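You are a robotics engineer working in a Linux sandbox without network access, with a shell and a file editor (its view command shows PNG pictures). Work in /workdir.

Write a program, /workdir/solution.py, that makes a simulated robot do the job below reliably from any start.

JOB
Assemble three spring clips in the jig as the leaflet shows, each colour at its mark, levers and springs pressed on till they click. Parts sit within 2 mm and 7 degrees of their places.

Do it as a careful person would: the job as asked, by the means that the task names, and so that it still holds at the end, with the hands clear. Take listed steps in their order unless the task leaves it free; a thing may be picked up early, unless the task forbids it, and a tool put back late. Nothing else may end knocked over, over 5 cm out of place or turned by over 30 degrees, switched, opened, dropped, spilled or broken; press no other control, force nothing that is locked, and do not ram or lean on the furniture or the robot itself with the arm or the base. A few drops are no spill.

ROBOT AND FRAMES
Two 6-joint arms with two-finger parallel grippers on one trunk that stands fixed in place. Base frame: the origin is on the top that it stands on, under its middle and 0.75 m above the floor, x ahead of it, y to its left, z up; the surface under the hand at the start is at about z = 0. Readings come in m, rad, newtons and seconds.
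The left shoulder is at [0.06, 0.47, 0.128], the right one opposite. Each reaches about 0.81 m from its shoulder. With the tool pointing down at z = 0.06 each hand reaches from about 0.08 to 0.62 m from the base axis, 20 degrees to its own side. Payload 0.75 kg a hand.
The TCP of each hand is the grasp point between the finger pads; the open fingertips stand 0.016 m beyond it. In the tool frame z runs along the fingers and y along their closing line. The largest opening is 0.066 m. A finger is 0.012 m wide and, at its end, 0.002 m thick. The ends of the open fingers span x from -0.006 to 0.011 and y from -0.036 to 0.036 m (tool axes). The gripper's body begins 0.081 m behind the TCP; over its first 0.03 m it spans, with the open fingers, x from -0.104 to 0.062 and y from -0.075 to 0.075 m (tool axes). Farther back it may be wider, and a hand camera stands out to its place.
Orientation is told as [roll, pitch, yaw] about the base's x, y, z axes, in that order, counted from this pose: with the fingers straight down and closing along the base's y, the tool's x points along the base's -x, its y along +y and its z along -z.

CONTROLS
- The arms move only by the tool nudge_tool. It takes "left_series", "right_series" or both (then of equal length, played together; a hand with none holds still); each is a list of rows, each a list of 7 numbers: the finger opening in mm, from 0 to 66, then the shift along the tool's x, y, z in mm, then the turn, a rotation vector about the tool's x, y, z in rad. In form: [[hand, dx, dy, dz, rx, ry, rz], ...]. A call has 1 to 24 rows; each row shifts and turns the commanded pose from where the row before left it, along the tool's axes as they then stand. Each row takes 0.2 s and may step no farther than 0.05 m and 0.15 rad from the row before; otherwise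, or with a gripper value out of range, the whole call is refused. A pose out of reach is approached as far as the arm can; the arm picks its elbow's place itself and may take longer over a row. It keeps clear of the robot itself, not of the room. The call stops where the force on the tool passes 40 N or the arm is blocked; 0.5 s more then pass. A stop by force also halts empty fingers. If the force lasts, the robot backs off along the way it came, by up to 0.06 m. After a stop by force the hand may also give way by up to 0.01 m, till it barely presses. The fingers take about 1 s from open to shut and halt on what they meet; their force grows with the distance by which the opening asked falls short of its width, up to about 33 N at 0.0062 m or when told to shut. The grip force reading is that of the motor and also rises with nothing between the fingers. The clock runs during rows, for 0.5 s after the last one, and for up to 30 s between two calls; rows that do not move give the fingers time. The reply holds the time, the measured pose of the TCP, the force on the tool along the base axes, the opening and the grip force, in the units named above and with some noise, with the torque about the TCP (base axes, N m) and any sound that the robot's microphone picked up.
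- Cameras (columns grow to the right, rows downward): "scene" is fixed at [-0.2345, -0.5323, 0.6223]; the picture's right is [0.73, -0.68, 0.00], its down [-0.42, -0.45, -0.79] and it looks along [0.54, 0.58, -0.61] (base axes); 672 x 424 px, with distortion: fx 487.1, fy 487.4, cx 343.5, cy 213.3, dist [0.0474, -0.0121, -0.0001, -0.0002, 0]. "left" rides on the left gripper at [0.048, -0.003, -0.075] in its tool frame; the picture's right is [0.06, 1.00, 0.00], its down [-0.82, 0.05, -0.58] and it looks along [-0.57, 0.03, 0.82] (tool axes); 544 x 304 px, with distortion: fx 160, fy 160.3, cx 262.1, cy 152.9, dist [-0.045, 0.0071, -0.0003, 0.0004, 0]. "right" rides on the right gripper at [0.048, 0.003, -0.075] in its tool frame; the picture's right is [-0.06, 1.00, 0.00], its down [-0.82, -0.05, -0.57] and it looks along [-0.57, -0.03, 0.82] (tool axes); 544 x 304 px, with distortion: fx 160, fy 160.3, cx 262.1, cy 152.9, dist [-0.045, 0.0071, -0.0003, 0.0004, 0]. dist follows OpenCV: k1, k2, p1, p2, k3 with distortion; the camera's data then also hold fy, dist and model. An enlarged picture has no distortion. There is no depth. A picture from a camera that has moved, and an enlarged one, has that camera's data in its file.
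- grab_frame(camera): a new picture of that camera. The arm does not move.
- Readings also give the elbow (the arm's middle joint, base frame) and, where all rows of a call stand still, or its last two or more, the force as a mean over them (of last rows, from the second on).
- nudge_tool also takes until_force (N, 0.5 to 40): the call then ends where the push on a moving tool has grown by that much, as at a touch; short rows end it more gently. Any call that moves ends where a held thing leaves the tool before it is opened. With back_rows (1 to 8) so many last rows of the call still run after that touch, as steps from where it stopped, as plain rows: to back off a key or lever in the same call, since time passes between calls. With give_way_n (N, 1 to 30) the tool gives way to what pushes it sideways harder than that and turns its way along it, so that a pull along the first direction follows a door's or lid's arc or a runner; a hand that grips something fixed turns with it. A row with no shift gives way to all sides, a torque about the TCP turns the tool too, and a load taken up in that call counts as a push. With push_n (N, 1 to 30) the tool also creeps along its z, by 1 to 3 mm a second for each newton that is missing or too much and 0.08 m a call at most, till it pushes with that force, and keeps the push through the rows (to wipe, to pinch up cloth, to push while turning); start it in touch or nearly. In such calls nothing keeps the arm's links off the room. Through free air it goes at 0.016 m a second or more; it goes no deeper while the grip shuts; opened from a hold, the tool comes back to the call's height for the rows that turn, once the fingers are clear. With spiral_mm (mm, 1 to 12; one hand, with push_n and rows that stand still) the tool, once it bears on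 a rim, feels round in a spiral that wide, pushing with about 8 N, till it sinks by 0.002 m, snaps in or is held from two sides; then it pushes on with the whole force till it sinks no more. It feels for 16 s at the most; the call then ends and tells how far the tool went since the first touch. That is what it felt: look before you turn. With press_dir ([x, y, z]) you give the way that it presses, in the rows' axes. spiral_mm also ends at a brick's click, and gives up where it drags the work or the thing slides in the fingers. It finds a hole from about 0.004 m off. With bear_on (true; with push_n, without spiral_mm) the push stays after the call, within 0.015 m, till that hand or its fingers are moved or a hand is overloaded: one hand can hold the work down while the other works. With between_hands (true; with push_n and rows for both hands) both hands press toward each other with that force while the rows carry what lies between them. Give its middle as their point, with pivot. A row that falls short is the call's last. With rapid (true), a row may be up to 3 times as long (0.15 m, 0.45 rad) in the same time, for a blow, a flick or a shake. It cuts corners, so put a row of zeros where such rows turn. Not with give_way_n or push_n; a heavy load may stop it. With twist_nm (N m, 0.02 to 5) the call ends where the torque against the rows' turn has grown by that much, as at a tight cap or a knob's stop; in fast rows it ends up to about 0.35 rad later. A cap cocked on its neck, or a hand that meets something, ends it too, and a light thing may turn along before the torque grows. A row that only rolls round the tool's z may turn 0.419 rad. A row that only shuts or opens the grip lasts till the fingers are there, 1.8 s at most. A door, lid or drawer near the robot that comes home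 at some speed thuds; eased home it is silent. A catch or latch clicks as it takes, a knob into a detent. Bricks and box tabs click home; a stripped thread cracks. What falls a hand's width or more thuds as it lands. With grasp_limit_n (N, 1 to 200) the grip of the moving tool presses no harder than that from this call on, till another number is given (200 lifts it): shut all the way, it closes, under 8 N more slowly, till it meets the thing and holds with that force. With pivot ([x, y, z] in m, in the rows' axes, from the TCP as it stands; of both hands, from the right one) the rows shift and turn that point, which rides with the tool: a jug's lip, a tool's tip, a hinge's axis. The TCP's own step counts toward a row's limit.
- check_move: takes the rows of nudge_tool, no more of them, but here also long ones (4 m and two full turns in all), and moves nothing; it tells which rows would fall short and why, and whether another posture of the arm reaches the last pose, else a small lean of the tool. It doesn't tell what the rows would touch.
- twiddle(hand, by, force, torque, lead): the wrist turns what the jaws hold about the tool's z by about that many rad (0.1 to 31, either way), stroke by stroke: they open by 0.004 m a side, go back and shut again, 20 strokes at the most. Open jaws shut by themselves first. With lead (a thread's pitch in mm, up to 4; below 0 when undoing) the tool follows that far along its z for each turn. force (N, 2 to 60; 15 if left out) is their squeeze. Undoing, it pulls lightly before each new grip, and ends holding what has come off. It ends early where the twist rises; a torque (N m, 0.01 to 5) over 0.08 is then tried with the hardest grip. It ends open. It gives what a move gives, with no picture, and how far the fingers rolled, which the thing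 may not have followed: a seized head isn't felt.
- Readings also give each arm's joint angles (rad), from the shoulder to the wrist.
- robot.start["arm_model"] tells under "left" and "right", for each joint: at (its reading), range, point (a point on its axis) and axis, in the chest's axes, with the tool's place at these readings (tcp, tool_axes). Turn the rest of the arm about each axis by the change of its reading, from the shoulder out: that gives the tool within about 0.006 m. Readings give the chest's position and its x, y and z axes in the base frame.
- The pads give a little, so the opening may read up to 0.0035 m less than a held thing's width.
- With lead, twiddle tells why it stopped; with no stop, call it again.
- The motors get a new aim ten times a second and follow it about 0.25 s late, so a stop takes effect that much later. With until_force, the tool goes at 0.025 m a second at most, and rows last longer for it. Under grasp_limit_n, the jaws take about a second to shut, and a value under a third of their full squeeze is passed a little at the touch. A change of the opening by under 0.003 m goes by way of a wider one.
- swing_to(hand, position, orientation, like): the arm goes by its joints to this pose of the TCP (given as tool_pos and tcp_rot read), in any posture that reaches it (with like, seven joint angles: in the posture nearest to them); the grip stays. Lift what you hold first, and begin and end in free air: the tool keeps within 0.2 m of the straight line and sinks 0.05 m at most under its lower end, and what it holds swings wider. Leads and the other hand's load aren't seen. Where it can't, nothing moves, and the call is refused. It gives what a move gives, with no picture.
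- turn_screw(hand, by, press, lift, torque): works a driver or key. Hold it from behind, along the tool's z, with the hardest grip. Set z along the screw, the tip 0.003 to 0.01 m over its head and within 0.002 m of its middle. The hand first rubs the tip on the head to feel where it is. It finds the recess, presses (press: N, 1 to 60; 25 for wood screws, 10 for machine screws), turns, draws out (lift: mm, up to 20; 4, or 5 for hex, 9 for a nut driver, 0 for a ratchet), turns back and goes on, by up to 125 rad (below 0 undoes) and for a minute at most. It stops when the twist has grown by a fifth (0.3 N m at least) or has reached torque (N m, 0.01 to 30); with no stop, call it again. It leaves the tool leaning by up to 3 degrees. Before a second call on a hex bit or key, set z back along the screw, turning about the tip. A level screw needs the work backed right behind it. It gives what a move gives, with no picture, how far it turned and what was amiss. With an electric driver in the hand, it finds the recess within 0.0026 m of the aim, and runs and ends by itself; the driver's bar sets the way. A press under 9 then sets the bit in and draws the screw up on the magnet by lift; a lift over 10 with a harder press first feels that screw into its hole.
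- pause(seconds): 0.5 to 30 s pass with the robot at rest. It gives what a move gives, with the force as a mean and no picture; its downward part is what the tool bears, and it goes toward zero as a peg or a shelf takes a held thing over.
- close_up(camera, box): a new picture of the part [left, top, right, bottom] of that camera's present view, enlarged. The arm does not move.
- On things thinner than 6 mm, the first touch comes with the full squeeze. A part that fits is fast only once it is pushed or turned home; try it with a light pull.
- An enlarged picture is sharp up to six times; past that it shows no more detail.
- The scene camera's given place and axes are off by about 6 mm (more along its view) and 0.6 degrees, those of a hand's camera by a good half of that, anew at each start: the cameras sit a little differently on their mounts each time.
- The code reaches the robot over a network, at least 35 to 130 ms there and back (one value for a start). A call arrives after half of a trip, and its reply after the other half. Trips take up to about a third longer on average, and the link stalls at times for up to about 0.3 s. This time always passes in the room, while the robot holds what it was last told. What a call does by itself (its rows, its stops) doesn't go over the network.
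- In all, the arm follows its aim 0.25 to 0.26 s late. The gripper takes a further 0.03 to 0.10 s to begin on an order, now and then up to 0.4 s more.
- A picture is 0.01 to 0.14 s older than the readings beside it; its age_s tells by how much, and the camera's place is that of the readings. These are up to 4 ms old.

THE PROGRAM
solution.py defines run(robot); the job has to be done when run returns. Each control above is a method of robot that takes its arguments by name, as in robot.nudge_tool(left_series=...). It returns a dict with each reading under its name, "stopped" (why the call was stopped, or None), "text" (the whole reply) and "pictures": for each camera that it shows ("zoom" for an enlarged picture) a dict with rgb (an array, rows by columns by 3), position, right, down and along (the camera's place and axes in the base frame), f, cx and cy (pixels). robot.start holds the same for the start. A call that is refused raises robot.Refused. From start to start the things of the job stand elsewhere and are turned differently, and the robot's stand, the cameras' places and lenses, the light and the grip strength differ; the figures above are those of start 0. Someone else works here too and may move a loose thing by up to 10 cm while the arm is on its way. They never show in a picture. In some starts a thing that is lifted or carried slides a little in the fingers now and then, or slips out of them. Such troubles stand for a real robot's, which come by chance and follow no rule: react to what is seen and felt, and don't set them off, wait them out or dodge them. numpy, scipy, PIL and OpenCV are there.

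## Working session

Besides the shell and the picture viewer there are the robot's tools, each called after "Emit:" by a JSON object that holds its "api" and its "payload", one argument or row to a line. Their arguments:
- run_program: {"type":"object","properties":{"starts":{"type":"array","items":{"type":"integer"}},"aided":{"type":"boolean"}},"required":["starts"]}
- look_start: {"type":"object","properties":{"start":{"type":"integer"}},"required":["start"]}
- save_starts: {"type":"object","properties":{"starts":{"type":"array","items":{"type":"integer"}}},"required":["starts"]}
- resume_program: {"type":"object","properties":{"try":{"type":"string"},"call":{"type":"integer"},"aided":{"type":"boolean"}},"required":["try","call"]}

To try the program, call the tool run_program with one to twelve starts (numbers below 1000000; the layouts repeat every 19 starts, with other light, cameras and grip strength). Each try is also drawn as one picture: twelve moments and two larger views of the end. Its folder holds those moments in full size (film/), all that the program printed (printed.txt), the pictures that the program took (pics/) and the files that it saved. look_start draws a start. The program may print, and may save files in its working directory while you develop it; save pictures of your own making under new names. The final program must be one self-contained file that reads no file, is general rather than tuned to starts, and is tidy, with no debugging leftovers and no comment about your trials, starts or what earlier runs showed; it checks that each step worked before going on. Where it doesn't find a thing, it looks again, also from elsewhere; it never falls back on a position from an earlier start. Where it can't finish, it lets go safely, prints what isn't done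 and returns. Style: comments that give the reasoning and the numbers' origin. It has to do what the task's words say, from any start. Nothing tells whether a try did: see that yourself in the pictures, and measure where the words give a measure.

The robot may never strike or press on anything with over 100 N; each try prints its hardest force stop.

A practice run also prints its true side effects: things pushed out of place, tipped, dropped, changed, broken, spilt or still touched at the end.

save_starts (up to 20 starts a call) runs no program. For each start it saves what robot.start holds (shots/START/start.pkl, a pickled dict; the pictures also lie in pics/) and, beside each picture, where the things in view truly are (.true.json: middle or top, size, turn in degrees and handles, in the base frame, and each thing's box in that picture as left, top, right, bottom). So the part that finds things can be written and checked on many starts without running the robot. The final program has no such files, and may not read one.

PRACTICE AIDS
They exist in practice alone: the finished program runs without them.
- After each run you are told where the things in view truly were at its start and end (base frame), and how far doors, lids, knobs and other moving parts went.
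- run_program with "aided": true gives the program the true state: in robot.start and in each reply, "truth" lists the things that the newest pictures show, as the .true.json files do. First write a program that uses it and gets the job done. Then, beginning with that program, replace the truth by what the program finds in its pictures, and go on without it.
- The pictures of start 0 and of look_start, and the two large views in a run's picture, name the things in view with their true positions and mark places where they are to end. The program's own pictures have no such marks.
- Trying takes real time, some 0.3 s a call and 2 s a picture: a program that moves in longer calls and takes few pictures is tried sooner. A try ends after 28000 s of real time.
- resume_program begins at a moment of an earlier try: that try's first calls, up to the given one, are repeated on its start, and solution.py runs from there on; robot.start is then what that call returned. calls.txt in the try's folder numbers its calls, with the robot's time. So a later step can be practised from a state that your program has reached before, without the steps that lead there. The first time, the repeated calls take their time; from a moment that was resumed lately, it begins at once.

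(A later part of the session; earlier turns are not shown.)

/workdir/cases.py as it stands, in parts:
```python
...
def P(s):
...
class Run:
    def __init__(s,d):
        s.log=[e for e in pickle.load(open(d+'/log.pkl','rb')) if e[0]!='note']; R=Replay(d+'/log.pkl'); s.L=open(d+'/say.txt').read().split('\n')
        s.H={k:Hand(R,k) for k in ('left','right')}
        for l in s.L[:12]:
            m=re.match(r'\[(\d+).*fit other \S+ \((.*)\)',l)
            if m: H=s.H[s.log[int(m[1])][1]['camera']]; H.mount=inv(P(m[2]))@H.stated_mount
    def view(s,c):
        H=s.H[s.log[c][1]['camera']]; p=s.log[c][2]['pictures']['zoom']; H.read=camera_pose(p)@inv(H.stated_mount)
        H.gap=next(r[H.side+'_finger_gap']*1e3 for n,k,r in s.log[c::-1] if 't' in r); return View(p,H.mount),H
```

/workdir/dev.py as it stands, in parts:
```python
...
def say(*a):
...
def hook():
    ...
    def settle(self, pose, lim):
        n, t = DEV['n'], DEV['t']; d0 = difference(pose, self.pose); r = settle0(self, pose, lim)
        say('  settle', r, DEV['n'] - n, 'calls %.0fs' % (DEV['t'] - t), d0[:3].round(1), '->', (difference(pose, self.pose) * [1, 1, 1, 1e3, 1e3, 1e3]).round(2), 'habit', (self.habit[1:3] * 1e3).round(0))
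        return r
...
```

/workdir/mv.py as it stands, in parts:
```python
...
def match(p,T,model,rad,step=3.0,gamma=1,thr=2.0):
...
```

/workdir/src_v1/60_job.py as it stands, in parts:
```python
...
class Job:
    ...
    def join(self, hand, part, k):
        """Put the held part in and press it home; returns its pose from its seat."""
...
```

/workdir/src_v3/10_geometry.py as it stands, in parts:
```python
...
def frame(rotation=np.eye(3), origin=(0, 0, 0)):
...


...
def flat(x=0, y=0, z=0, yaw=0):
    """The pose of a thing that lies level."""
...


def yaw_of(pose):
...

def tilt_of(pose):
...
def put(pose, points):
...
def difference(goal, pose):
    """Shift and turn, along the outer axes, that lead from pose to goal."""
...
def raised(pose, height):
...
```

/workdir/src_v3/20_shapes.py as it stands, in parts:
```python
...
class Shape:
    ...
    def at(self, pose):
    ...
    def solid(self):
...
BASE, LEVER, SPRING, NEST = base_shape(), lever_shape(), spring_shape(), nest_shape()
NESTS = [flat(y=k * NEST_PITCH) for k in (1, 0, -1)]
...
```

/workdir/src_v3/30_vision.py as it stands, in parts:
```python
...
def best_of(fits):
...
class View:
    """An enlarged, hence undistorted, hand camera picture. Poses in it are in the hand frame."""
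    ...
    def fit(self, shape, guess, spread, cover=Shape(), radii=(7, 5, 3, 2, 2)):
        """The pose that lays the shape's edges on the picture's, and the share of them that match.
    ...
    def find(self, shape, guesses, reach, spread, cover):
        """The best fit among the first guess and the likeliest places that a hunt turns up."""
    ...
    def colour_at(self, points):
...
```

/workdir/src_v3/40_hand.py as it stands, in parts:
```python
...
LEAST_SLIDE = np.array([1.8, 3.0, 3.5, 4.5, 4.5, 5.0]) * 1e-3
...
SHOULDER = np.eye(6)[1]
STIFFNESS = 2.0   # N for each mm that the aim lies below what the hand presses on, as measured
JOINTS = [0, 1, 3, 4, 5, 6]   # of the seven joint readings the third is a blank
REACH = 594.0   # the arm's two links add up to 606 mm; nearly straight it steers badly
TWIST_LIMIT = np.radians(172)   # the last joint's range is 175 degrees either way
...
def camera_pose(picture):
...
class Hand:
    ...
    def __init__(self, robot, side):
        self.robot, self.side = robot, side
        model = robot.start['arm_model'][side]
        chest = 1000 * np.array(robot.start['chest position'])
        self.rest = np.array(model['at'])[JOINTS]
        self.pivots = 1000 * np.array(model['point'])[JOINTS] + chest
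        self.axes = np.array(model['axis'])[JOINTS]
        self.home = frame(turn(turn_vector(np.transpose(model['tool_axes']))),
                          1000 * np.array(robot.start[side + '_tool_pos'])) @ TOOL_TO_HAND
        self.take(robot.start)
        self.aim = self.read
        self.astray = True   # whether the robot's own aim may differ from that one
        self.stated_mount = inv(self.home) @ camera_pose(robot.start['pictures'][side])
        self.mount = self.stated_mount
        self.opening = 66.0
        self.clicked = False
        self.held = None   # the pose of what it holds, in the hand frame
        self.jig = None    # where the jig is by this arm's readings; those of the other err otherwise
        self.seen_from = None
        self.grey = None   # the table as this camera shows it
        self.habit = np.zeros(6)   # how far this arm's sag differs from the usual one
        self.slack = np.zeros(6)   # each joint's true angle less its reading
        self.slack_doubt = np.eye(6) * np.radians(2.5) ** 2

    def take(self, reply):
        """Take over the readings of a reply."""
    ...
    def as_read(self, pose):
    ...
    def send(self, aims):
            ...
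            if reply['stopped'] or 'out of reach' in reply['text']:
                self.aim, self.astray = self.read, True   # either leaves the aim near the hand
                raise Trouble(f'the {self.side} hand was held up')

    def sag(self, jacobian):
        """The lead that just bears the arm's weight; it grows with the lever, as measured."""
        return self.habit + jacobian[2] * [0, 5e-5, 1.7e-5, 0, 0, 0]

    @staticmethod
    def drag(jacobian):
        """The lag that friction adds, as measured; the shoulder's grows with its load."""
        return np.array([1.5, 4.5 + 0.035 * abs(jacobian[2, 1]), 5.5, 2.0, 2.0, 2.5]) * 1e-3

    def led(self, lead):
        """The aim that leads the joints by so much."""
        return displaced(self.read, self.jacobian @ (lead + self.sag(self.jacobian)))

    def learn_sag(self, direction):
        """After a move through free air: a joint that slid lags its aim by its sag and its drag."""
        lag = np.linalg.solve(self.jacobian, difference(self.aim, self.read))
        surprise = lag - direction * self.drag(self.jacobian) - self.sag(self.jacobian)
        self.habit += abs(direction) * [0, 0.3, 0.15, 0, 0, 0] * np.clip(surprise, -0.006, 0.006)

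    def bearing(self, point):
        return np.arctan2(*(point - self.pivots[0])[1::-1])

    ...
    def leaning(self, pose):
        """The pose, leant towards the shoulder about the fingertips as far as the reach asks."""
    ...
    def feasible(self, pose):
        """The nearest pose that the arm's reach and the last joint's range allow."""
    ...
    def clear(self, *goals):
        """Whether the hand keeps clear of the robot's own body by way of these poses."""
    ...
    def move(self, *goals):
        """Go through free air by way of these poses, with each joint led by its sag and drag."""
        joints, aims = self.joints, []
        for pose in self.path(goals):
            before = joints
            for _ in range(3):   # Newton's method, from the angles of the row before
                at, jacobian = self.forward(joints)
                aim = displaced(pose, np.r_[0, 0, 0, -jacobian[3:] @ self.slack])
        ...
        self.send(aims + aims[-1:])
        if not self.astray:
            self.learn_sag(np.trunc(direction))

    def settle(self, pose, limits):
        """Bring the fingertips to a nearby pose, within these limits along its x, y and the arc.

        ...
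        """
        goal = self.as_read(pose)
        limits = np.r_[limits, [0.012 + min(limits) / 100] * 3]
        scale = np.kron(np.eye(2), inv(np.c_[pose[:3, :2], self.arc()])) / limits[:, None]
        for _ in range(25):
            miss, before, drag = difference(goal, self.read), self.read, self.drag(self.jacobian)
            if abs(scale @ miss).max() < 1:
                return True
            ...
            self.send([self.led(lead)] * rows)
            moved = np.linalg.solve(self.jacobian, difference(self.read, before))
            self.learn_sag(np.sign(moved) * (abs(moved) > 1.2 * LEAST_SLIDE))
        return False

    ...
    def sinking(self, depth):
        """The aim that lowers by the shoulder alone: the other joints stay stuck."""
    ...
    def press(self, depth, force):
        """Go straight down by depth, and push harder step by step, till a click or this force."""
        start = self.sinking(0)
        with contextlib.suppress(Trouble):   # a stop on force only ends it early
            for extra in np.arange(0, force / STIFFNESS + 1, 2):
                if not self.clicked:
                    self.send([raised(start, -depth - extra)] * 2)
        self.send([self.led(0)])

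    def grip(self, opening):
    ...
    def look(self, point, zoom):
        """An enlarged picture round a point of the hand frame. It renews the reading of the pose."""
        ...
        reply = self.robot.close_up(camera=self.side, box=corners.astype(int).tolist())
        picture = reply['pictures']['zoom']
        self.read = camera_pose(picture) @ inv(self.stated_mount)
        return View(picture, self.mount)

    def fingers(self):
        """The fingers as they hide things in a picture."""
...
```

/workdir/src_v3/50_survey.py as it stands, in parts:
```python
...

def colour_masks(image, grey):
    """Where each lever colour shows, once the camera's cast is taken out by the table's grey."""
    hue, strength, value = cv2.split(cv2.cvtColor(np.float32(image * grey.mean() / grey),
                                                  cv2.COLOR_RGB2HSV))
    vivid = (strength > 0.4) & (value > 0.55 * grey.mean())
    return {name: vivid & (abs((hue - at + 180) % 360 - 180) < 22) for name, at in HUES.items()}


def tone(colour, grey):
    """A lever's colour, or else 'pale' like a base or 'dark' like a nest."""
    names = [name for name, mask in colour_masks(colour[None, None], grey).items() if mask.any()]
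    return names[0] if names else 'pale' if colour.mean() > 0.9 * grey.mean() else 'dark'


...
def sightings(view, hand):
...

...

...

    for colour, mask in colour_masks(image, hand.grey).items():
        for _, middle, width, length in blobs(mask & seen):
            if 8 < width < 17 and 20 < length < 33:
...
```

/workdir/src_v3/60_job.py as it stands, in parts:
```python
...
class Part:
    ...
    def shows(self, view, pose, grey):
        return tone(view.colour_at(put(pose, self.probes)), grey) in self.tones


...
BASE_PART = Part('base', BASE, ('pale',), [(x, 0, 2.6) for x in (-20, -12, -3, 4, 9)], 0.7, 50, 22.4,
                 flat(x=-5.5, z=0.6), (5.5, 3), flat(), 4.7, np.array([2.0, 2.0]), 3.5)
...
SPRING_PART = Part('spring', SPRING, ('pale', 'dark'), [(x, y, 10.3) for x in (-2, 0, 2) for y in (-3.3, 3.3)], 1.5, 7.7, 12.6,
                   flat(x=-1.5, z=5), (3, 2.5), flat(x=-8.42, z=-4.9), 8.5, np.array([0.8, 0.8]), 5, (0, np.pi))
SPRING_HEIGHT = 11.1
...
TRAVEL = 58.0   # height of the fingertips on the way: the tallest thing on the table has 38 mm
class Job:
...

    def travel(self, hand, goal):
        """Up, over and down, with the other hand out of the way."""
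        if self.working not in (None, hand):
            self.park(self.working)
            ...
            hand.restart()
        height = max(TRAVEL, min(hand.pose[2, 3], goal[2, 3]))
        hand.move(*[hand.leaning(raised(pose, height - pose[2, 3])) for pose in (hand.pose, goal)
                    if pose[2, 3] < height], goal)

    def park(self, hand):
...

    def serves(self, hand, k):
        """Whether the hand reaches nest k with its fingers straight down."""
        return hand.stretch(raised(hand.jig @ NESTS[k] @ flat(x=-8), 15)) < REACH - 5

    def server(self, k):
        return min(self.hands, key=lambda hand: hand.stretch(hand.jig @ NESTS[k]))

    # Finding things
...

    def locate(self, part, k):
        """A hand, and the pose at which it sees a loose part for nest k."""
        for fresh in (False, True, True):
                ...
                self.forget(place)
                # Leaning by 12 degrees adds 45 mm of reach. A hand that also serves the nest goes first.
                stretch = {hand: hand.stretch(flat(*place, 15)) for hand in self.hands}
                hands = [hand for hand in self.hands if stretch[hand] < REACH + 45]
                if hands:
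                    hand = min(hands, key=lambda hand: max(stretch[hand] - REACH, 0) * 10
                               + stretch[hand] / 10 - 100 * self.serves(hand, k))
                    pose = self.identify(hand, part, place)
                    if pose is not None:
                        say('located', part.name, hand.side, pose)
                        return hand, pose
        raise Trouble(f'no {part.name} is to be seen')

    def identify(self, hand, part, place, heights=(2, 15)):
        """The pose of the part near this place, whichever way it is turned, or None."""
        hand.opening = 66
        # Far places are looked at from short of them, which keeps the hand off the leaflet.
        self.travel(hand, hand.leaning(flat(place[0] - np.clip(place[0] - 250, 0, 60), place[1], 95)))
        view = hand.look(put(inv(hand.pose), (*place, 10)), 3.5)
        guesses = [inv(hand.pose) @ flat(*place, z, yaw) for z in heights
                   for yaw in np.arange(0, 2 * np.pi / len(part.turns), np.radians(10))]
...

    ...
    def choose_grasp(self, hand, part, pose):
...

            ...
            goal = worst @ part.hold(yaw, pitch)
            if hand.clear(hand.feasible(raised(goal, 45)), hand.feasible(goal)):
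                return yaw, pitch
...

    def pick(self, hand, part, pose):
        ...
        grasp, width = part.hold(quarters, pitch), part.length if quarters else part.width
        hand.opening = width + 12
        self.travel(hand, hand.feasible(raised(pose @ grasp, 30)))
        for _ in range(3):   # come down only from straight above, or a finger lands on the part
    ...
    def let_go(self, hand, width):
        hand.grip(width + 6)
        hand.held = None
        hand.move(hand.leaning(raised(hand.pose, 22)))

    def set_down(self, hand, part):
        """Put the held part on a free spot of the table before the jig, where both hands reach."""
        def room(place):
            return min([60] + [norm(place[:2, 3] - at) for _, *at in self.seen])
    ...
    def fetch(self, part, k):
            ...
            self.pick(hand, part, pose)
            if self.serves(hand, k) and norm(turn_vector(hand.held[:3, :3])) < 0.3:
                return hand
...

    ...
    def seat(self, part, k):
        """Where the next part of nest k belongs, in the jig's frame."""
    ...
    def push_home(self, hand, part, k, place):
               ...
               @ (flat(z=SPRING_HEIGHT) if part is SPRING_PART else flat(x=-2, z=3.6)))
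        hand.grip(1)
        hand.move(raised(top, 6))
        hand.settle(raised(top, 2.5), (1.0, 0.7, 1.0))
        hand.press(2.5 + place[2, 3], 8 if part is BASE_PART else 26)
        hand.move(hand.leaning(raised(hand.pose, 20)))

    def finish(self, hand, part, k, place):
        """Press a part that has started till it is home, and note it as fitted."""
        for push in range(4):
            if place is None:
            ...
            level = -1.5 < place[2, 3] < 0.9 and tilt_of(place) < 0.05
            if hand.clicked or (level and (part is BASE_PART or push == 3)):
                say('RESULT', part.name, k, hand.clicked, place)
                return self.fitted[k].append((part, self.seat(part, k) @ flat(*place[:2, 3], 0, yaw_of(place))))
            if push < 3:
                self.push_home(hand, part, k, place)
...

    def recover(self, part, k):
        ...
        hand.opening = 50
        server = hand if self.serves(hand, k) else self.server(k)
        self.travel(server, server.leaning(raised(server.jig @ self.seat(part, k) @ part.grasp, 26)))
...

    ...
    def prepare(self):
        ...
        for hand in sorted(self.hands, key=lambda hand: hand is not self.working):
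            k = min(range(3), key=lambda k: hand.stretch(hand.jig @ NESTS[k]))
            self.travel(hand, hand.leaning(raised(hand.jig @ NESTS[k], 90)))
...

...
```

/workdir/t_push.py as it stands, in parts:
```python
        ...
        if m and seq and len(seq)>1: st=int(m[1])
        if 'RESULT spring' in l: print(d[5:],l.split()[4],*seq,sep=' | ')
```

```bash
cd /workdir && python3 - <<'EOF'
import re
def sub(f,a,b,n=1):
    s=open(f).read(); assert s.count(a)>=1,(f,a); assert n!=1 or s.count(a)==1,(f,a,s.count(a)); open(f,'w').write(s.replace(a,b))
H='src/40_hand.py'
sub(H,"REACH = 594.0 ","REACH = 580.0 ")
sub(H,"""        self.stated_mount = inv(self.home) @ camera_pose(robot.start['pictures'][side])
        self.mount = self.stated_mount
""","""        self.mount = inv(self.home) @ camera_pose(robot.start['pictures'][side])
""")
sub(H,"""        self.habit = np.zeros(6)   # how far this arm's sag differs from the usual one
""","")
sub(H,"""    def sag(self, jacobian):
        \"\"\"The lead that just bears the arm's weight; it grows with the lever, as measured.\"\"\"
        return self.habit + jacobian[2] * [0, 5e-5, 1.7e-5, 0, 0, 0]
""","""    @staticmethod
    def sag(jacobian):
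        \"\"\"The lead that just bears the arm's weight; it grows with the lever, as measured.\"\"\"
        return jacobian[2] * [0, 5e-5, 1.7e-5, 0, 0, 0] - 3e-3 * SHOULDER
""")
sub(H,"[1.5, 4.5 + 0.035","[1.5, 6.3 + 0.035")
s=open(H).read()
a=s.index("    def learn_sag"); b=s.index("    def bearing"); s=s[:a]+s[b:]; open(H,'w').write(s)
sub(H,"""        if not self.astray:
            self.learn_sag(np.trunc(direction))
""","")
sub(H,"""            moved = np.linalg.solve(self.jacobian, difference(self.read, before))
            self.learn_sag(np.sign(moved) * (abs(moved) > 1.2 * LEAST_SLIDE))
""","")
sub(H,"miss, before, drag = difference(goal, self.read), self.read, self.drag(self.jacobian)","miss, drag = difference(goal, self.read), self.drag(self.jacobian)")
sub(H,"""        goal = self.as_read(pose)
        limits""","""        self.take(self.robot.pause(seconds=0.5))   # it has crept since the last reading
        goal = self.as_read(pose)
        limits""")
sub(H,"""        \"\"\"An enlarged picture round a point of the hand frame. It renews the reading of the pose.\"\"\"""","""        \"\"\"An enlarged picture round a point of the hand frame.\"\"\"""")
sub(H,"""        picture = reply['pictures']['zoom']
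        self.read = camera_pose(picture) @ inv(self.stated_mount)
        return View(picture, self.mount)
""","""        return View(reply['pictures']['zoom'], self.mount)
""")
sub(H,"""        \"\"\"Go straight down by depth, and push harder step by step, till a click or this force.\"\"\"
        start = self.sinking(0)
        with contextlib.suppress(Trouble):   # a stop on force only ends it early
            for extra in np.arange(0, force / STIFFNESS + 1, 2):
                if not self.clicked:
                    self.send([raised(start, -depth - extra)] * 2)
""","""        \"\"\"Sink by depth, and push harder step by step, till a click or this force.\"\"\"
        aims = [self.sinking(depth + extra) for extra in np.arange(0, force / STIFFNESS + 1, 2)]
        with contextlib.suppress(Trouble):   # a stop on force only ends it early
            for aim in aims:
                if not self.clicked:
                    self.send([aim] * 2)
""")
S='src/50_survey.py'
sub(S,"""def colour_masks(image, grey):
    \"\"\"Where each lever colour shows, once the camera's cast is taken out by the table's grey.\"\"\"""","""def colour_masks(image, grey, saturation):
    \"\"\"Where each lever colour shows, once the camera's cast is taken out by the table's grey.\"\"\"""")
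sub(S,"(strength > 0.4)","(strength > saturation)")
sub(S,"""def tone(colour, grey):
    \"\"\"A lever's colour, or else 'pale' like a base or 'dark' like a nest.\"\"\"
    names = [name for name, mask in colour_masks(colour[None, None], grey).items() if mask.any()]
""","""def tone(colour, grey, saturation):
    \"\"\"A lever's colour, or else 'pale' like a base or 'dark' like a nest.\"\"\"
    masks = colour_masks(colour[None, None], grey, saturation)
    names = [name for name, mask in masks.items() if mask.any()]
""")
sub(S,"""    for colour, mask in colour_masks(image, hand.grey).items():
""","""    bleached = image.max(axis=2) > 245   # there a colour has lost up to half of its saturation
    for colour, mask in colour_masks(image, hand.grey, np.where(bleached, 0.22, 0.4)).items():
""")
J='src/60_job.py'
sub(J,"""        return tone(view.colour_at(put(pose, self.probes)), grey) in self.tones
""","""        \"\"\"Whether the picture has its colour there. Glare bleaches a lever; steel mirrors one.\"\"\"
        saturation = 0.15 if self.shape is LEVER else 0.3
        return tone(view.colour_at(put(pose, self.probes)), grey, saturation) in self.tones
""")
sub(J,"flat(x=-1.5, z=5), (3, 2.5)","flat(x=-3, z=5), (2, 2.5)")
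sub(J,"""    def travel(self, hand, goal):
        \"\"\"Up, over and down, with the other hand out of the way.\"\"\"
""","""    def route(self, hand, goal):
        \"\"\"Up, over and down. The wrist turns at the top, where it is farthest from the leaflet.\"\"\"
        height = max(TRAVEL, hand.pose[2, 3], goal[2, 3])
        return [hand.leaning(raised(pose, height - pose[2, 3])) for pose in (hand.pose, goal)
                if pose[2, 3] < height - 10] + [goal]

    def travel(self, hand, goal):
        \"\"\"Go there, with the other hand out of the way.\"\"\"
""")
sub(J,"""        height = max(TRAVEL, min(hand.pose[2, 3], goal[2, 3]))
        hand.move(*[hand.leaning(raised(pose, height - pose[2, 3])) for pose in (hand.pose, goal)
                    if pose[2, 3] < height], goal)
""","""        hand.move(*self.route(hand, goal))
""")
sub(J,"""    def serves(self, hand, k):
        \"\"\"Whether the hand reaches nest k with its fingers straight down.\"\"\"
        return hand.stretch(raised(hand.jig @ NESTS[k] @ flat(x=-8), 15)) < REACH - 5

    def server(self, k):
        return min(self.hands, key=lambda hand: hand.stretch(hand.jig @ NESTS[k]))
""","""    def stretch_at(self, hand, k):
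        return hand.stretch(raised(hand.jig @ NESTS[k] @ flat(x=-8), 15))

    def server(self, k):
        return min(self.hands, key=lambda hand: self.stretch_at(hand, k))

    def serves(self, hand, part, k):
        \"\"\"Whether the hand steers finely enough at nest k. A base, with its play, asks least.\"\"\"
        limit = REACH if part is BASE_PART else REACH - 30
        return hand is self.server(k) or self.stretch_at(hand, k) < limit
""")
sub(J,"""                # Leaning by 12 degrees adds 45 mm of reach. A hand that also serves the nest goes first.
                stretch = {hand: hand.stretch(flat(*place, 15)) for hand in self.hands}
                hands = [hand for hand in self.hands if stretch[hand] < REACH + 45]
                if hands:
                    hand = min(hands, key=lambda hand: max(stretch[hand] - REACH, 0) * 10
                               + stretch[hand] / 10 - 100 * self.serves(hand, k))
                    pose = self.identify(hand, part, place)
                    if pose is not None:
                        say('located', part.name, hand.side, pose)
                        return hand, pose
""","""                hand = self.picker(part, place, k)
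                pose = self.identify(hand, part, place) if hand else None
                if pose is not None:
                    say('located', part.name, hand.side, pose)
                    return hand, pose
""")
sub(J,"""    def locate(self, part, k):
""","""    def picker(self, part, place, k):
        \"\"\"The hand to pick up a part there, if one reaches it; a lean of 16 degrees adds 60 mm.

        One that also serves nest k saves a relay, which is worth a lean of 5 degrees.
        \"\"\"
        def cost(hand):
            return (max(stretch[hand] - REACH, 0) - 20 * self.serves(hand, part, k)
                    + max(stretch[hand], self.stretch_at(hand, k)) / 25)

        stretch = {hand: hand.stretch(flat(*place, 15)) for hand in self.hands}
        return min((hand for hand in self.hands if stretch[hand] < REACH + 60), key=cost, default=None)

    def locate(self, part, k):
""")
sub(J,"""        # Far places are looked at from short of them, which keeps the hand off the leaflet.
        self.travel(hand, hand.leaning(flat(place[0] - np.clip(place[0] - 250, 0, 60), place[1], 95)))
        view = hand.look(put(inv(hand.pose), (*place, 10)), 3.5)
""","""        # A far sighting may be one of the leaflet's drawings: look from high up and short of it.
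        short = np.clip(place[0] - 250, 0, 60)
        self.travel(hand, hand.leaning(flat(place[0] - short, place[1], 95 + 1.5 * short)))
        view = hand.look(put(inv(hand.pose), (*place, 10)), 3.5 + short / 35)
""")
sub(J,"if hand.clear(hand.feasible(raised(goal, 45)), hand.feasible(goal)):","if hand.clear(*self.route(hand, hand.feasible(raised(goal, 45))), hand.feasible(goal)):")
sub(J,"""        hand.opening = width + 12
""","""        if pose[2, 3] < 8:   # on the bare table the fingertips need some room below them
            grasp = raised(grasp, max(1.2 - grasp[2, 3], 0))
        hand.opening = width + 12
""")
sub(J,"""        hand.grip(width + 6)
        hand.held = None
""","""        hand.grip(width + 6)
        if hand.gap < width + 4.5:   # the gripper is late now and then
            hand.grip(width + 6)
        if hand.gap < width + 4.5:   # the fingers bear on something from inside, and would lift it
            hand.grip(max(hand.gap - 1, width + 0.8))
        hand.held = None
""")
sub(J,"if self.serves(hand, k) and norm","if self.serves(hand, part, k) and norm")
sub(J,"server = hand if self.serves(hand, k) else","server = hand if self.serves(hand, part, k) else")
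sub(J,"""        hand.grip(1)
        hand.move(raised(top, 6))
        hand.settle(raised(top, 2.5), (1.0, 0.7, 1.0))
        hand.press(2.5 + place[2, 3], 8 if part is BASE_PART else 26)
""","""        hand.grip(3)   # a little apart, they straddle the ridge of a spring
        hand.move(raised(top, 6))
        if hand.settle(raised(top, 2.5), (1.0, 0.7, 1.0)):
            hand.press(2.5 + place[2, 3], 8 if part is BASE_PART else 26)
""")
sub(J,"for push in range(4):","for push in range(6):")
sub(J,"(part is BASE_PART or push == 3)","(part is BASE_PART or push >= 3)")
sub(J,"if push < 3:","if push < 5:")
sub(J,"k = min(range(3), key=lambda k: hand.stretch(hand.jig @ NESTS[k]))","k = min(range(3), key=lambda k: self.stretch_at(hand, k))")
sub('dev.py',""", 'habit', (self.habit[1:3] * 1e3).round(0))""",")")
sub('cases.py',"H.mount=inv(P(m[2]))@H.stated_mount","H.mount=inv(P(m[2]))@H.mount")
sub('cases.py',"H.read=camera_pose(p)@inv(H.stated_mount)\n        H.gap=next(r[H.side+'_finger_gap']*1e3 for n,k,r in s.log[c::-1] if 't' in r);","H.take(next(r for n,k,r in s.log[c::-1] if H.side+'_finger_gap' in r))\n       ")
EOF
./build.sh exp.py; cat cases.py | tail -5; cat t_ins.py; python3 - <<'EOF'
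import glob,re,numpy as np
Q={'base':[], 'lever':[]}
for d in sorted(glob.glob('/workdir/runs/02[2-7]*')):
    try: L=open(d+'/say.txt').read().split('\n')
    except: continue
    for i,l in enumerate(L):
        if 'part in seat' in l:
            m=re.search(r'fit (base|lever) (\S+)',L[i-1])
            if m and 'jig' in L[i-2]: Q[m[1]].append((float(m[2]),d[-12:],l[:60]))
for k,v in Q.items():
    v.sort(); print(k,len(v),np.percentile([x[0] for x in v],[1,5,25,50])); [print('  ',x) for x in v[:14]]
EOF
```

```text
            m=re.match(r'\[(\d+).*fit other \S+ \((.*)\)',l)
            if m: H=s.H[s.log[int(m[1])][1]['camera']]; H.mount=inv(P(m[2]))@H.mount
    def view(s,c):
        H=s.H[s.log[c][1]['camera']]; p=s.log[c][2]['pictures']['zoom']; H.take(next(r for n,k,r in s.log[c::-1] if H.side+'_finger_gap' in r))
        return View(p,H.mount),H
from cases import *
out=[]
for d in sorted(glob.glob('runs/027*')):
    R=Run(d); jig=None
    for a,b in zip(R.L,R.L[1:]):
        m=re.match(r'\[(\d+).* fit spring (\S+) \((.*)\)',a); m2=re.search(r'spring in seat \((.*?)\)',b)
        if m and m2:
            v,H=R.view(int(m[1])); pose=P(m[3]); seat=pose@inv(P(m2[1]))
            cover=H.fingers()+LEVER.at(seat@inv(SPRING_PART.seat)).solid()
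            o=[]
            for z in (0,1.5,3):
                p,q=v.fit(SPRING,seat@flat(z=z),(0.2,1,2,0.1,0.1,0.05),cover); x=inv(seat)@p; o.append('%.2f x%5.2f z%5.2f'%(q,x[0,3],x[2,3]))
            print(d[-2:],m[1],m[2],P(m2[1])[:3,3].round(1),'|',' | '.join(o), 'C' if 'RESULT' in R.L[R.L.index(b)+1] else '')
base 308 [0.5  0.53 0.69 0.78]
   (0.44, '/027_start22', '[273 416s] part in seat (0.14 0.87 3.29 | -0.1 -0.5 -0.5)')
   (0.48, '/024_start10', '[199 294s] part in seat (-0.96 -1.04 1.97 | -0.6 1.3 -0.1)')
   (0.48, 's/023_start3', '[200 288s] part in seat (-0.59 -1.72 7.21 | -0.8 0.4 -0.7)')
   (0.5, '/023_start18', '[207 310s] part in seat (0.05 -0.95 3.38 | -0.7 0.2 -0.4)')
   (0.5, '/027_start20', '[213 260s] part in seat (-1.02 -1.08 8.81 | -0.8 0.7 0.2)')
   (0.5, '/027_start33', '[174 217s] part in seat (-0.06 -1.31 1.11 | -0.7 0.9 0.4)')
   (0.5, 's/023_start2', '[254 364s] part in seat (-0.87 -1.30 1.68 | -0.5 0.2 -0.0)')
   (0.51, '/027_start32', '[181 253s] part in seat (-0.16 0.78 4.28 | 0.8 0.4 -0.0)')
   (0.51, '/027_start33', '[290 424s] part in seat (-0.72 -0.74 -0.18 | -1.2 0.6 -0.1)')
   (0.51, '/027_start34', '[172 229s] part in seat (-0.91 -0.98 1.54 | -1.0 1.3 -0.1)')
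   (0.51, 's/023_start3', '[214 318s] part in seat (-0.46 -0.74 2.79 | -0.8 0.8 -0.2)')
   (0.52, '/027_start24', '[223 310s] part in seat (-0.14 -1.10 2.22 | -1.0 0.3 -0.4)')
   (0.52, 's/024_start4', '[241 376s] part in seat (-0.18 -0.60 3.92 | -0.7 0.4 -0.1)')
   (0.52, 's/024_start9', '[163 234s] part in seat (-1.27 -0.84 2.65 | -1.0 1.1 -0.1)')
lever 248 [0.3223 0.65   0.9175 0.95  ]
   (0.13, '/027_start21', '[345 556s] part in seat (0.28 0.66 10.85 | 0.7 -0.2 -0.6)')
   (0.16, '/027_start21', '[337 539s] part in seat (0.13 0.52 12.30 | 0.3 -0.0 -0.5)')
   (0.28, '/027_start21', '[335 536s] part in seat (-0.11 0.19 26.80 | -0.3 -0.3 1.1)')
   (0.37, '/024_start11', '[675 993s] part in seat (-1.80 0.65 16.82 | 0.4 0.2 -0.2)')
   (0.41, '/024_start11', '[790 1136s] part in seat (-2.08 0.10 11.76 | 1.0 0.4 0.9)')
   (0.41, '/024_start11', '[806 1167s] part in seat (-0.86 1.57 5.02 | -0.8 0.1 -1.6)')
   (0.45, '/027_start36', '[295 411s] part in seat (1.23 -0.57 9.81 | -1.3 -1.4 0.0)')
   (0.54, '/027_start22', '[320 483s] part in seat (-0.29 0.60 6.41 | 0.2 -0.4 0.3)')
   (0.56, '/027_start32', '[317 463s] part in seat (-0.20 1.24 10.64 | 0.3 1.1 -0.3)')
   (0.57, '/027_start36', '[407 580s] part in seat (-0.90 -0.59 10.28 | -1.2 0.7 -0.5)')
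   (0.61, '/027_start22', '[315 474s] part in seat (0.08 1.18 11.04 | 1.0 0.8 0.2)')
   (0.64, 's/023_start1', '[479 780s] part in seat (-2.01 -0.55 16.88 | 0.5 0.1 0.5)')
   (0.65, '/027_start36', '[315 448s] part in seat (0.81 0.10 6.17 | -3.1 -1.0 -2.4)')
   (0.65, 's/023_start1', '[482 785s] part in seat (2.72 0.56 7.97 | -4.7 3.3 -1.5)')
```

```bash
cd /workdir && cat > t_ins.py <<'EOF'
from cases import *
for d in sorted(glob.glob(sys.argv[1])):
    R=Run(d); jig=None
    for i,(a,b) in enumerate(zip(R.L,R.L[1:])):
        m=re.match(r'\[(\d+).* fit spring (\S+) \((.*)\)',a); m2=re.search(r'spring in seat \((.*?)\)',b)
        if m and m2:
            v,H=R.view(int(m[1])); pose=P(m[3]); seat=pose@inv(P(m2[1]))
            cover=H.fingers()+LEVER.at(seat@inv(SPRING_PART.seat)).solid()
            o=[]
            G=[seat@flat(z=z,yaw=y) for z in np.arange(0,9.5,1.5) for y in (0,-.08,.08)]
            G1=[seat@flat(z=z) for z in np.arange(0,9.5,1.5)]
            def s(f):
                p,q=f; x=inv(seat)@p; return '%.2f x%5.2f y%5.2f z%5.2f t%4.1f yaw%5.1f'%(q,x[0,3],x[1,3],x[2,3],np.degrees(tilt_of(x)),np.degrees(yaw_of(x)))
            o.append(s(v.find(SPRING,G,1.0,(0.3,1,2,0.05,0.05,0.05),cover)))
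            o.append(s(best_of(v.fit(SPRING,g,(0.2,1,2,0.05,0.05,0.05),cover) for g in G)))
            print(d[-2:],m[1],m[2],P(m2[1])[:3,3].round(1),'|',' | '.join(o), 'C' if 'RESULT spring' in R.L[i+2] and 'True' in R.L[i+2] else '')
EOF
python3 t_ins.py 'runs/027*'
```

```text
12 474 1.00 [-0.   0.1  1.2] | 0.38 x-0.94 y-0.81 z 1.15 t 0.6 yaw -2.7 | 0.33 x-0.03 y-0.09 z-1.03 t 1.4 yaw -4.2 
12 488 1.00 [-0.1 -0.1  0.3] | 0.34 x-0.01 y-1.24 z 2.48 t 0.7 yaw  7.6 | 0.34 x 0.09 y-0.82 z 1.46 t 0.8 yaw  7.4 C
12 517 0.98 [-0.8  0.3  2.4] | 0.28 x-0.97 y-2.02 z 1.20 t 3.5 yaw  2.9 | 0.45 x 0.06 y 0.44 z 8.46 t 2.0 yaw -4.1 
12 532 1.00 [0.2 0.  1.5] | 0.50 x-1.09 y 0.05 z-1.27 t 1.7 yaw  3.1 | 0.41 x 0.05 y 0.06 z 9.20 t 1.8 yaw -5.8 
12 541 0.98 [0.  0.  0.2] | 0.77 x 1.13 y 0.38 z 9.96 t 2.6 yaw -1.7 | 0.36 x-0.01 y 0.63 z 8.02 t 2.4 yaw  4.0 C
12 577 0.88 [ 0.4 -0.4  1.4] | 0.40 x-1.02 y 1.30 z 1.79 t 2.3 yaw -0.4 | 0.34 x 0.04 y-0.15 z 6.39 t 0.9 yaw  0.6 
12 591 0.93 [-0.9  0.   0.7] | 0.69 x 1.04 y 0.84 z 9.07 t 2.4 yaw -0.4 | 0.72 x 0.08 y 0.20 z10.55 t 2.5 yaw -2.8 C
20 295 1.00 [ 0.6 -0.1  1. ] | 0.47 x 0.02 y 2.39 z 0.32 t 1.0 yaw -2.0 | 0.45 x 0.02 y 1.49 z 0.48 t 0.4 yaw -3.3 
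20 305 1.00 [-0.  -0.4  0.1] | 0.53 x-0.53 y 1.46 z 2.41 t 4.5 yaw -2.9 | 0.54 x 0.03 y 0.09 z 0.82 t 1.0 yaw -0.2 C
20 339 1.00 [0.2 0.1 1.6] | 0.61 x-0.56 y 0.11 z-1.00 t 1.6 yaw -1.5 | 0.58 x 0.08 y-0.45 z 3.09 t 2.8 yaw -0.7 
20 350 1.00 [-0.3 -0.3  0.1] | 0.56 x-0.16 y-0.05 z 2.37 t 6.2 yaw -1.1 | 0.59 x-0.08 y-0.04 z 2.45 t 6.6 yaw -0.7 C
20 385 0.93 [-0.4 -0.9  2.1] | 0.63 x-0.51 y 0.36 z 1.39 t 2.5 yaw -1.9 | 0.69 x-0.08 y 0.08 z 1.22 t 4.1 yaw -1.8 
20 396 0.95 [-0.4 -0.2 -0. ] | 0.62 x-0.11 y-0.10 z-1.16 t 2.5 yaw -0.9 | 0.61 x-0.06 y-0.10 z-1.42 t 2.5 yaw -1.0 C
21 304 0.34 [0.  1.6 7.3] | 0.30 x-0.50 y 1.57 z 0.28 t 0.9 yaw -0.3 | 0.31 x-0.01 y 0.05 z 2.85 t 2.7 yaw -7.5 
21 308 0.39 [ 0.2 -0.2  0.9] | 0.33 x-0.01 y-0.45 z-0.25 t 0.4 yaw  1.4 | 0.40 x 0.03 y 0.28 z10.02 t 1.2 yaw -1.2 
21 349 0.53 [ 0.2 -0.3  0.7] | 0.38 x 1.02 y 1.36 z 6.54 t 1.1 yaw  5.8 | 0.36 x-0.05 y 0.34 z 7.28 t 1.3 yaw  2.4 
22 324 0.98 [-0.3  0.   2.2] | 0.54 x-1.10 y 1.17 z-1.12 t 3.2 yaw -0.4 | 0.37 x-0.01 y-0.40 z 5.21 t 0.7 yaw -4.0 
22 336 0.95 [-0.1  0.1  0.5] | 0.66 x-1.05 y 0.54 z-1.20 t 3.1 yaw  0.2 | 0.37 x 0.01 y-0.31 z 0.81 t 1.5 yaw -2.2 C
22 390 1.00 [0.2 0.1 1.5] | 0.88 x 1.09 y-0.44 z 0.32 t 5.0 yaw -1.0 | 0.82 x 0.00 y-0.16 z 2.20 t 6.5 yaw -0.5 
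22 406 1.00 [-0.  -0.1  1.2] | 0.90 x 1.08 y 0.15 z-0.01 t 5.4 yaw  4.0 | 0.78 x 0.06 y 0.02 z 1.85 t 7.1 yaw  3.6 
22 444 0.98 [ 0.  -0.5  1.5] | 0.86 x 1.06 y-0.60 z 0.35 t 5.6 yaw -4.5 | 0.80 x-0.01 y-0.26 z 2.28 t 7.5 yaw -4.2 
22 468 0.98 [0.2 0.2 1.3] | 0.87 x 1.05 y-0.07 z 0.31 t 5.5 yaw -6.0 | 0.83 x 0.05 y 0.18 z 2.17 t 7.0 yaw -5.9 
22 472 1.00 [0.  0.2 1.5] | 0.90 x 0.54 y-0.24 z 1.19 t 5.5 yaw -4.6 | 0.88 x-0.03 y-0.52 z 2.24 t 5.9 yaw -6.0 
22 484 0.98 [-0.3  0.4  0.9] | 0.88 x 1.07 y-0.32 z-1.03 t 5.5 yaw -6.2 | 0.76 x 0.06 y 0.10 z 0.91 t 7.1 yaw -3.9 C
24 282 1.00 [0.  0.8 0.7] | 0.83 x 1.01 y-0.55 z 1.70 t 7.0 yaw  2.1 | 0.76 x 0.06 y-0.43 z 3.24 t 8.5 yaw  2.6 
24 293 1.00 [-0.  0.  0.] | 0.61 x 1.05 y-1.31 z 1.33 t 8.1 yaw  5.4 | 0.43 x-0.00 y 0.54 z 1.03 t 2.7 yaw  6.0 C
24 319 0.98 [-0.5  0.4  1.9] | 0.38 x 0.49 y-0.72 z-0.44 t 1.2 yaw -6.0 | 0.38 x-0.05 y-0.32 z 0.89 t 1.7 yaw -5.5 
24 336 1.00 [0.1 0.  1.2] | 0.34 x 0.49 y-0.25 z 0.57 t 1.0 yaw -6.8 | 0.32 x 0.03 y 0.25 z 1.01 t 1.0 yaw -1.2 
24 345 0.98 [-1.2 -0.   1.9] | 0.36 x 0.48 y-0.62 z-0.06 t 1.4 yaw -5.9 | 0.39 x 0.04 y 0.39 z 0.99 t 1.0 yaw -5.4 C
24 374 0.93 [-0.4 -0.3  2. ] | 0.32 x 0.49 y-0.78 z-0.50 t 1.0 yaw -5.5 | 0.35 x-0.01 y-0.03 z 0.27 t 1.6 yaw  4.9 
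24 387 0.95 [-0.1 -0.1  0.6] | 0.37 x-1.02 y-0.39 z 3.37 t 1.3 yaw -6.1 | 0.45 x 0.01 y 0.31 z 0.99 t 0.9 yaw -5.1 C
32 327 1.00 [-0.3 -0.5  1.5] | 0.26 x 1.01 y-1.17 z 7.33 t 2.1 yaw -0.6 | 0.33 x 0.07 y 0.89 z 9.83 t 2.1 yaw -2.7 
32 337 1.00 [-0.1 -0.2  0.3] | 0.51 x 0.57 y-0.80 z 9.14 t 1.1 yaw  5.9 | 0.47 x 0.13 y-1.05 z10.26 t 0.4 yaw  5.8 C
32 390 0.20 [-0.8 -1.   7.1] | 0.52 x-0.07 y 0.34 z-1.32 t 1.0 yaw -0.2 | 0.54 x-0.03 y 0.37 z-1.36 t 1.1 yaw -0.2 
32 420 1.00 [ 0.1 -0.   1.3] | 0.50 x-1.01 y-1.01 z 2.05 t 2.5 yaw  2.5 | 0.38 x 0.02 y 0.26 z 5.82 t 4.2 yaw  3.3 
32 435 1.00 [0.  0.  0.1] | 0.56 x-1.00 y-1.42 z-1.44 t 2.3 yaw  0.9 | 0.40 x-0.11 y 0.08 z 4.77 t 5.5 yaw  2.4 C
34 291 0.96 [ 0.2 -0.5  2. ] | 0.95 x-0.72 y 2.47 z 7.32 t 4.0 yaw  1.9 | 0.62 x 0.03 y 1.07 z 5.31 t 2.9 yaw -1.7 
34 306 1.00 [ 0.  -0.6  0.4] | 0.88 x 0.41 y 2.20 z 3.39 t 5.1 yaw  0.9 | 0.79 x-0.17 y 1.87 z 4.55 t 4.3 yaw  0.8 C
34 346 1.00 [ 0.2 -0.1  1.5] | 0.92 x 0.42 y 2.35 z 5.06 t 5.5 yaw -0.9 | 0.60 x-0.04 y-0.94 z 1.97 t 2.7 yaw -6.6 
34 357 1.00 [-0.8  0.1  1.7] | 0.79 x-0.07 y 2.29 z 4.33 t 4.4 yaw -2.4 | 0.55 x-0.07 y-0.79 z 2.15 t 2.6 yaw -7.6 C
34 388 0.78 [ 0.2 -0.   1.9] | 0.65 x 1.00 y 1.87 z 3.71 t 6.4 yaw -2.8 | 0.40 x-0.12 y-0.97 z 4.78 t 4.3 yaw -7.6 
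34 399 0.87 [-1.9  0.1  3.6] | 0.81 x-1.04 y 2.75 z 5.98 t 4.1 yaw -0.5 | 0.49 x-0.14 y-0.86 z 4.67 t 6.0 yaw -5.7 
34 403 0.97 [-0.  -0.1  0.5] | 0.41 x 0.97 y-1.32 z 0.84 t 1.0 yaw -3.4 | 0.42 x-0.11 y-0.85 z 3.70 t 3.0 yaw -4.4 C
36 319 0.91 [ 0.2 -0.1  1.8] | 0.42 x 0.54 y 0.43 z 1.39 t 1.5 yaw -3.5 | 0.36 x 0.02 y 0.21 z-0.06 t 0.6 yaw -3.6 
36 332 0.98 [ 0.1 -0.3  0.8] | 0.40 x-0.51 y 1.10 z 0.91 t 1.1 yaw -4.7 | 0.38 x-0.09 y-1.00 z 3.04 t 2.3 yaw -7.0 C
36 367 1.00 [ 0.3 -0.2  0.7] | 0.45 x-0.04 y 1.32 z 3.04 t 3.5 yaw -1.3 | 0.46 x-0.03 y 0.03 z 0.32 t 3.5 yaw -5.9 
36 377 1.00 [-0.1  0.   0.1] | 0.48 x-0.43 y 1.42 z 0.65 t 0.7 yaw -0.6 | 0.55 x-0.13 y 1.58 z 0.23 t 0.6 yaw  1.4 C
36 417 0.90 [-1.3 -0.3  4.2] | 0.39 x-0.47 y 0.92 z 1.09 t 4.3 yaw -2.1 | 0.49 x 0.03 y 0.14 z-0.34 t 4.5 yaw -5.8 
36 432 0.93 [0.1 0.1 1.8] | 0.55 x-0.94 y 1.59 z 4.06 t 1.9 yaw -4.3 | 0.48 x-0.04 y-0.65 z 3.79 t 0.7 yaw -2.5 
36 446 0.91 [-0.  -0.1  0.5] | 0.55 x-0.93 y 0.68 z 1.28 t 1.7 yaw -6.3 | 0.53 x 0.01 y 0.22 z-1.07 t 0.7 yaw -5.1 C
```

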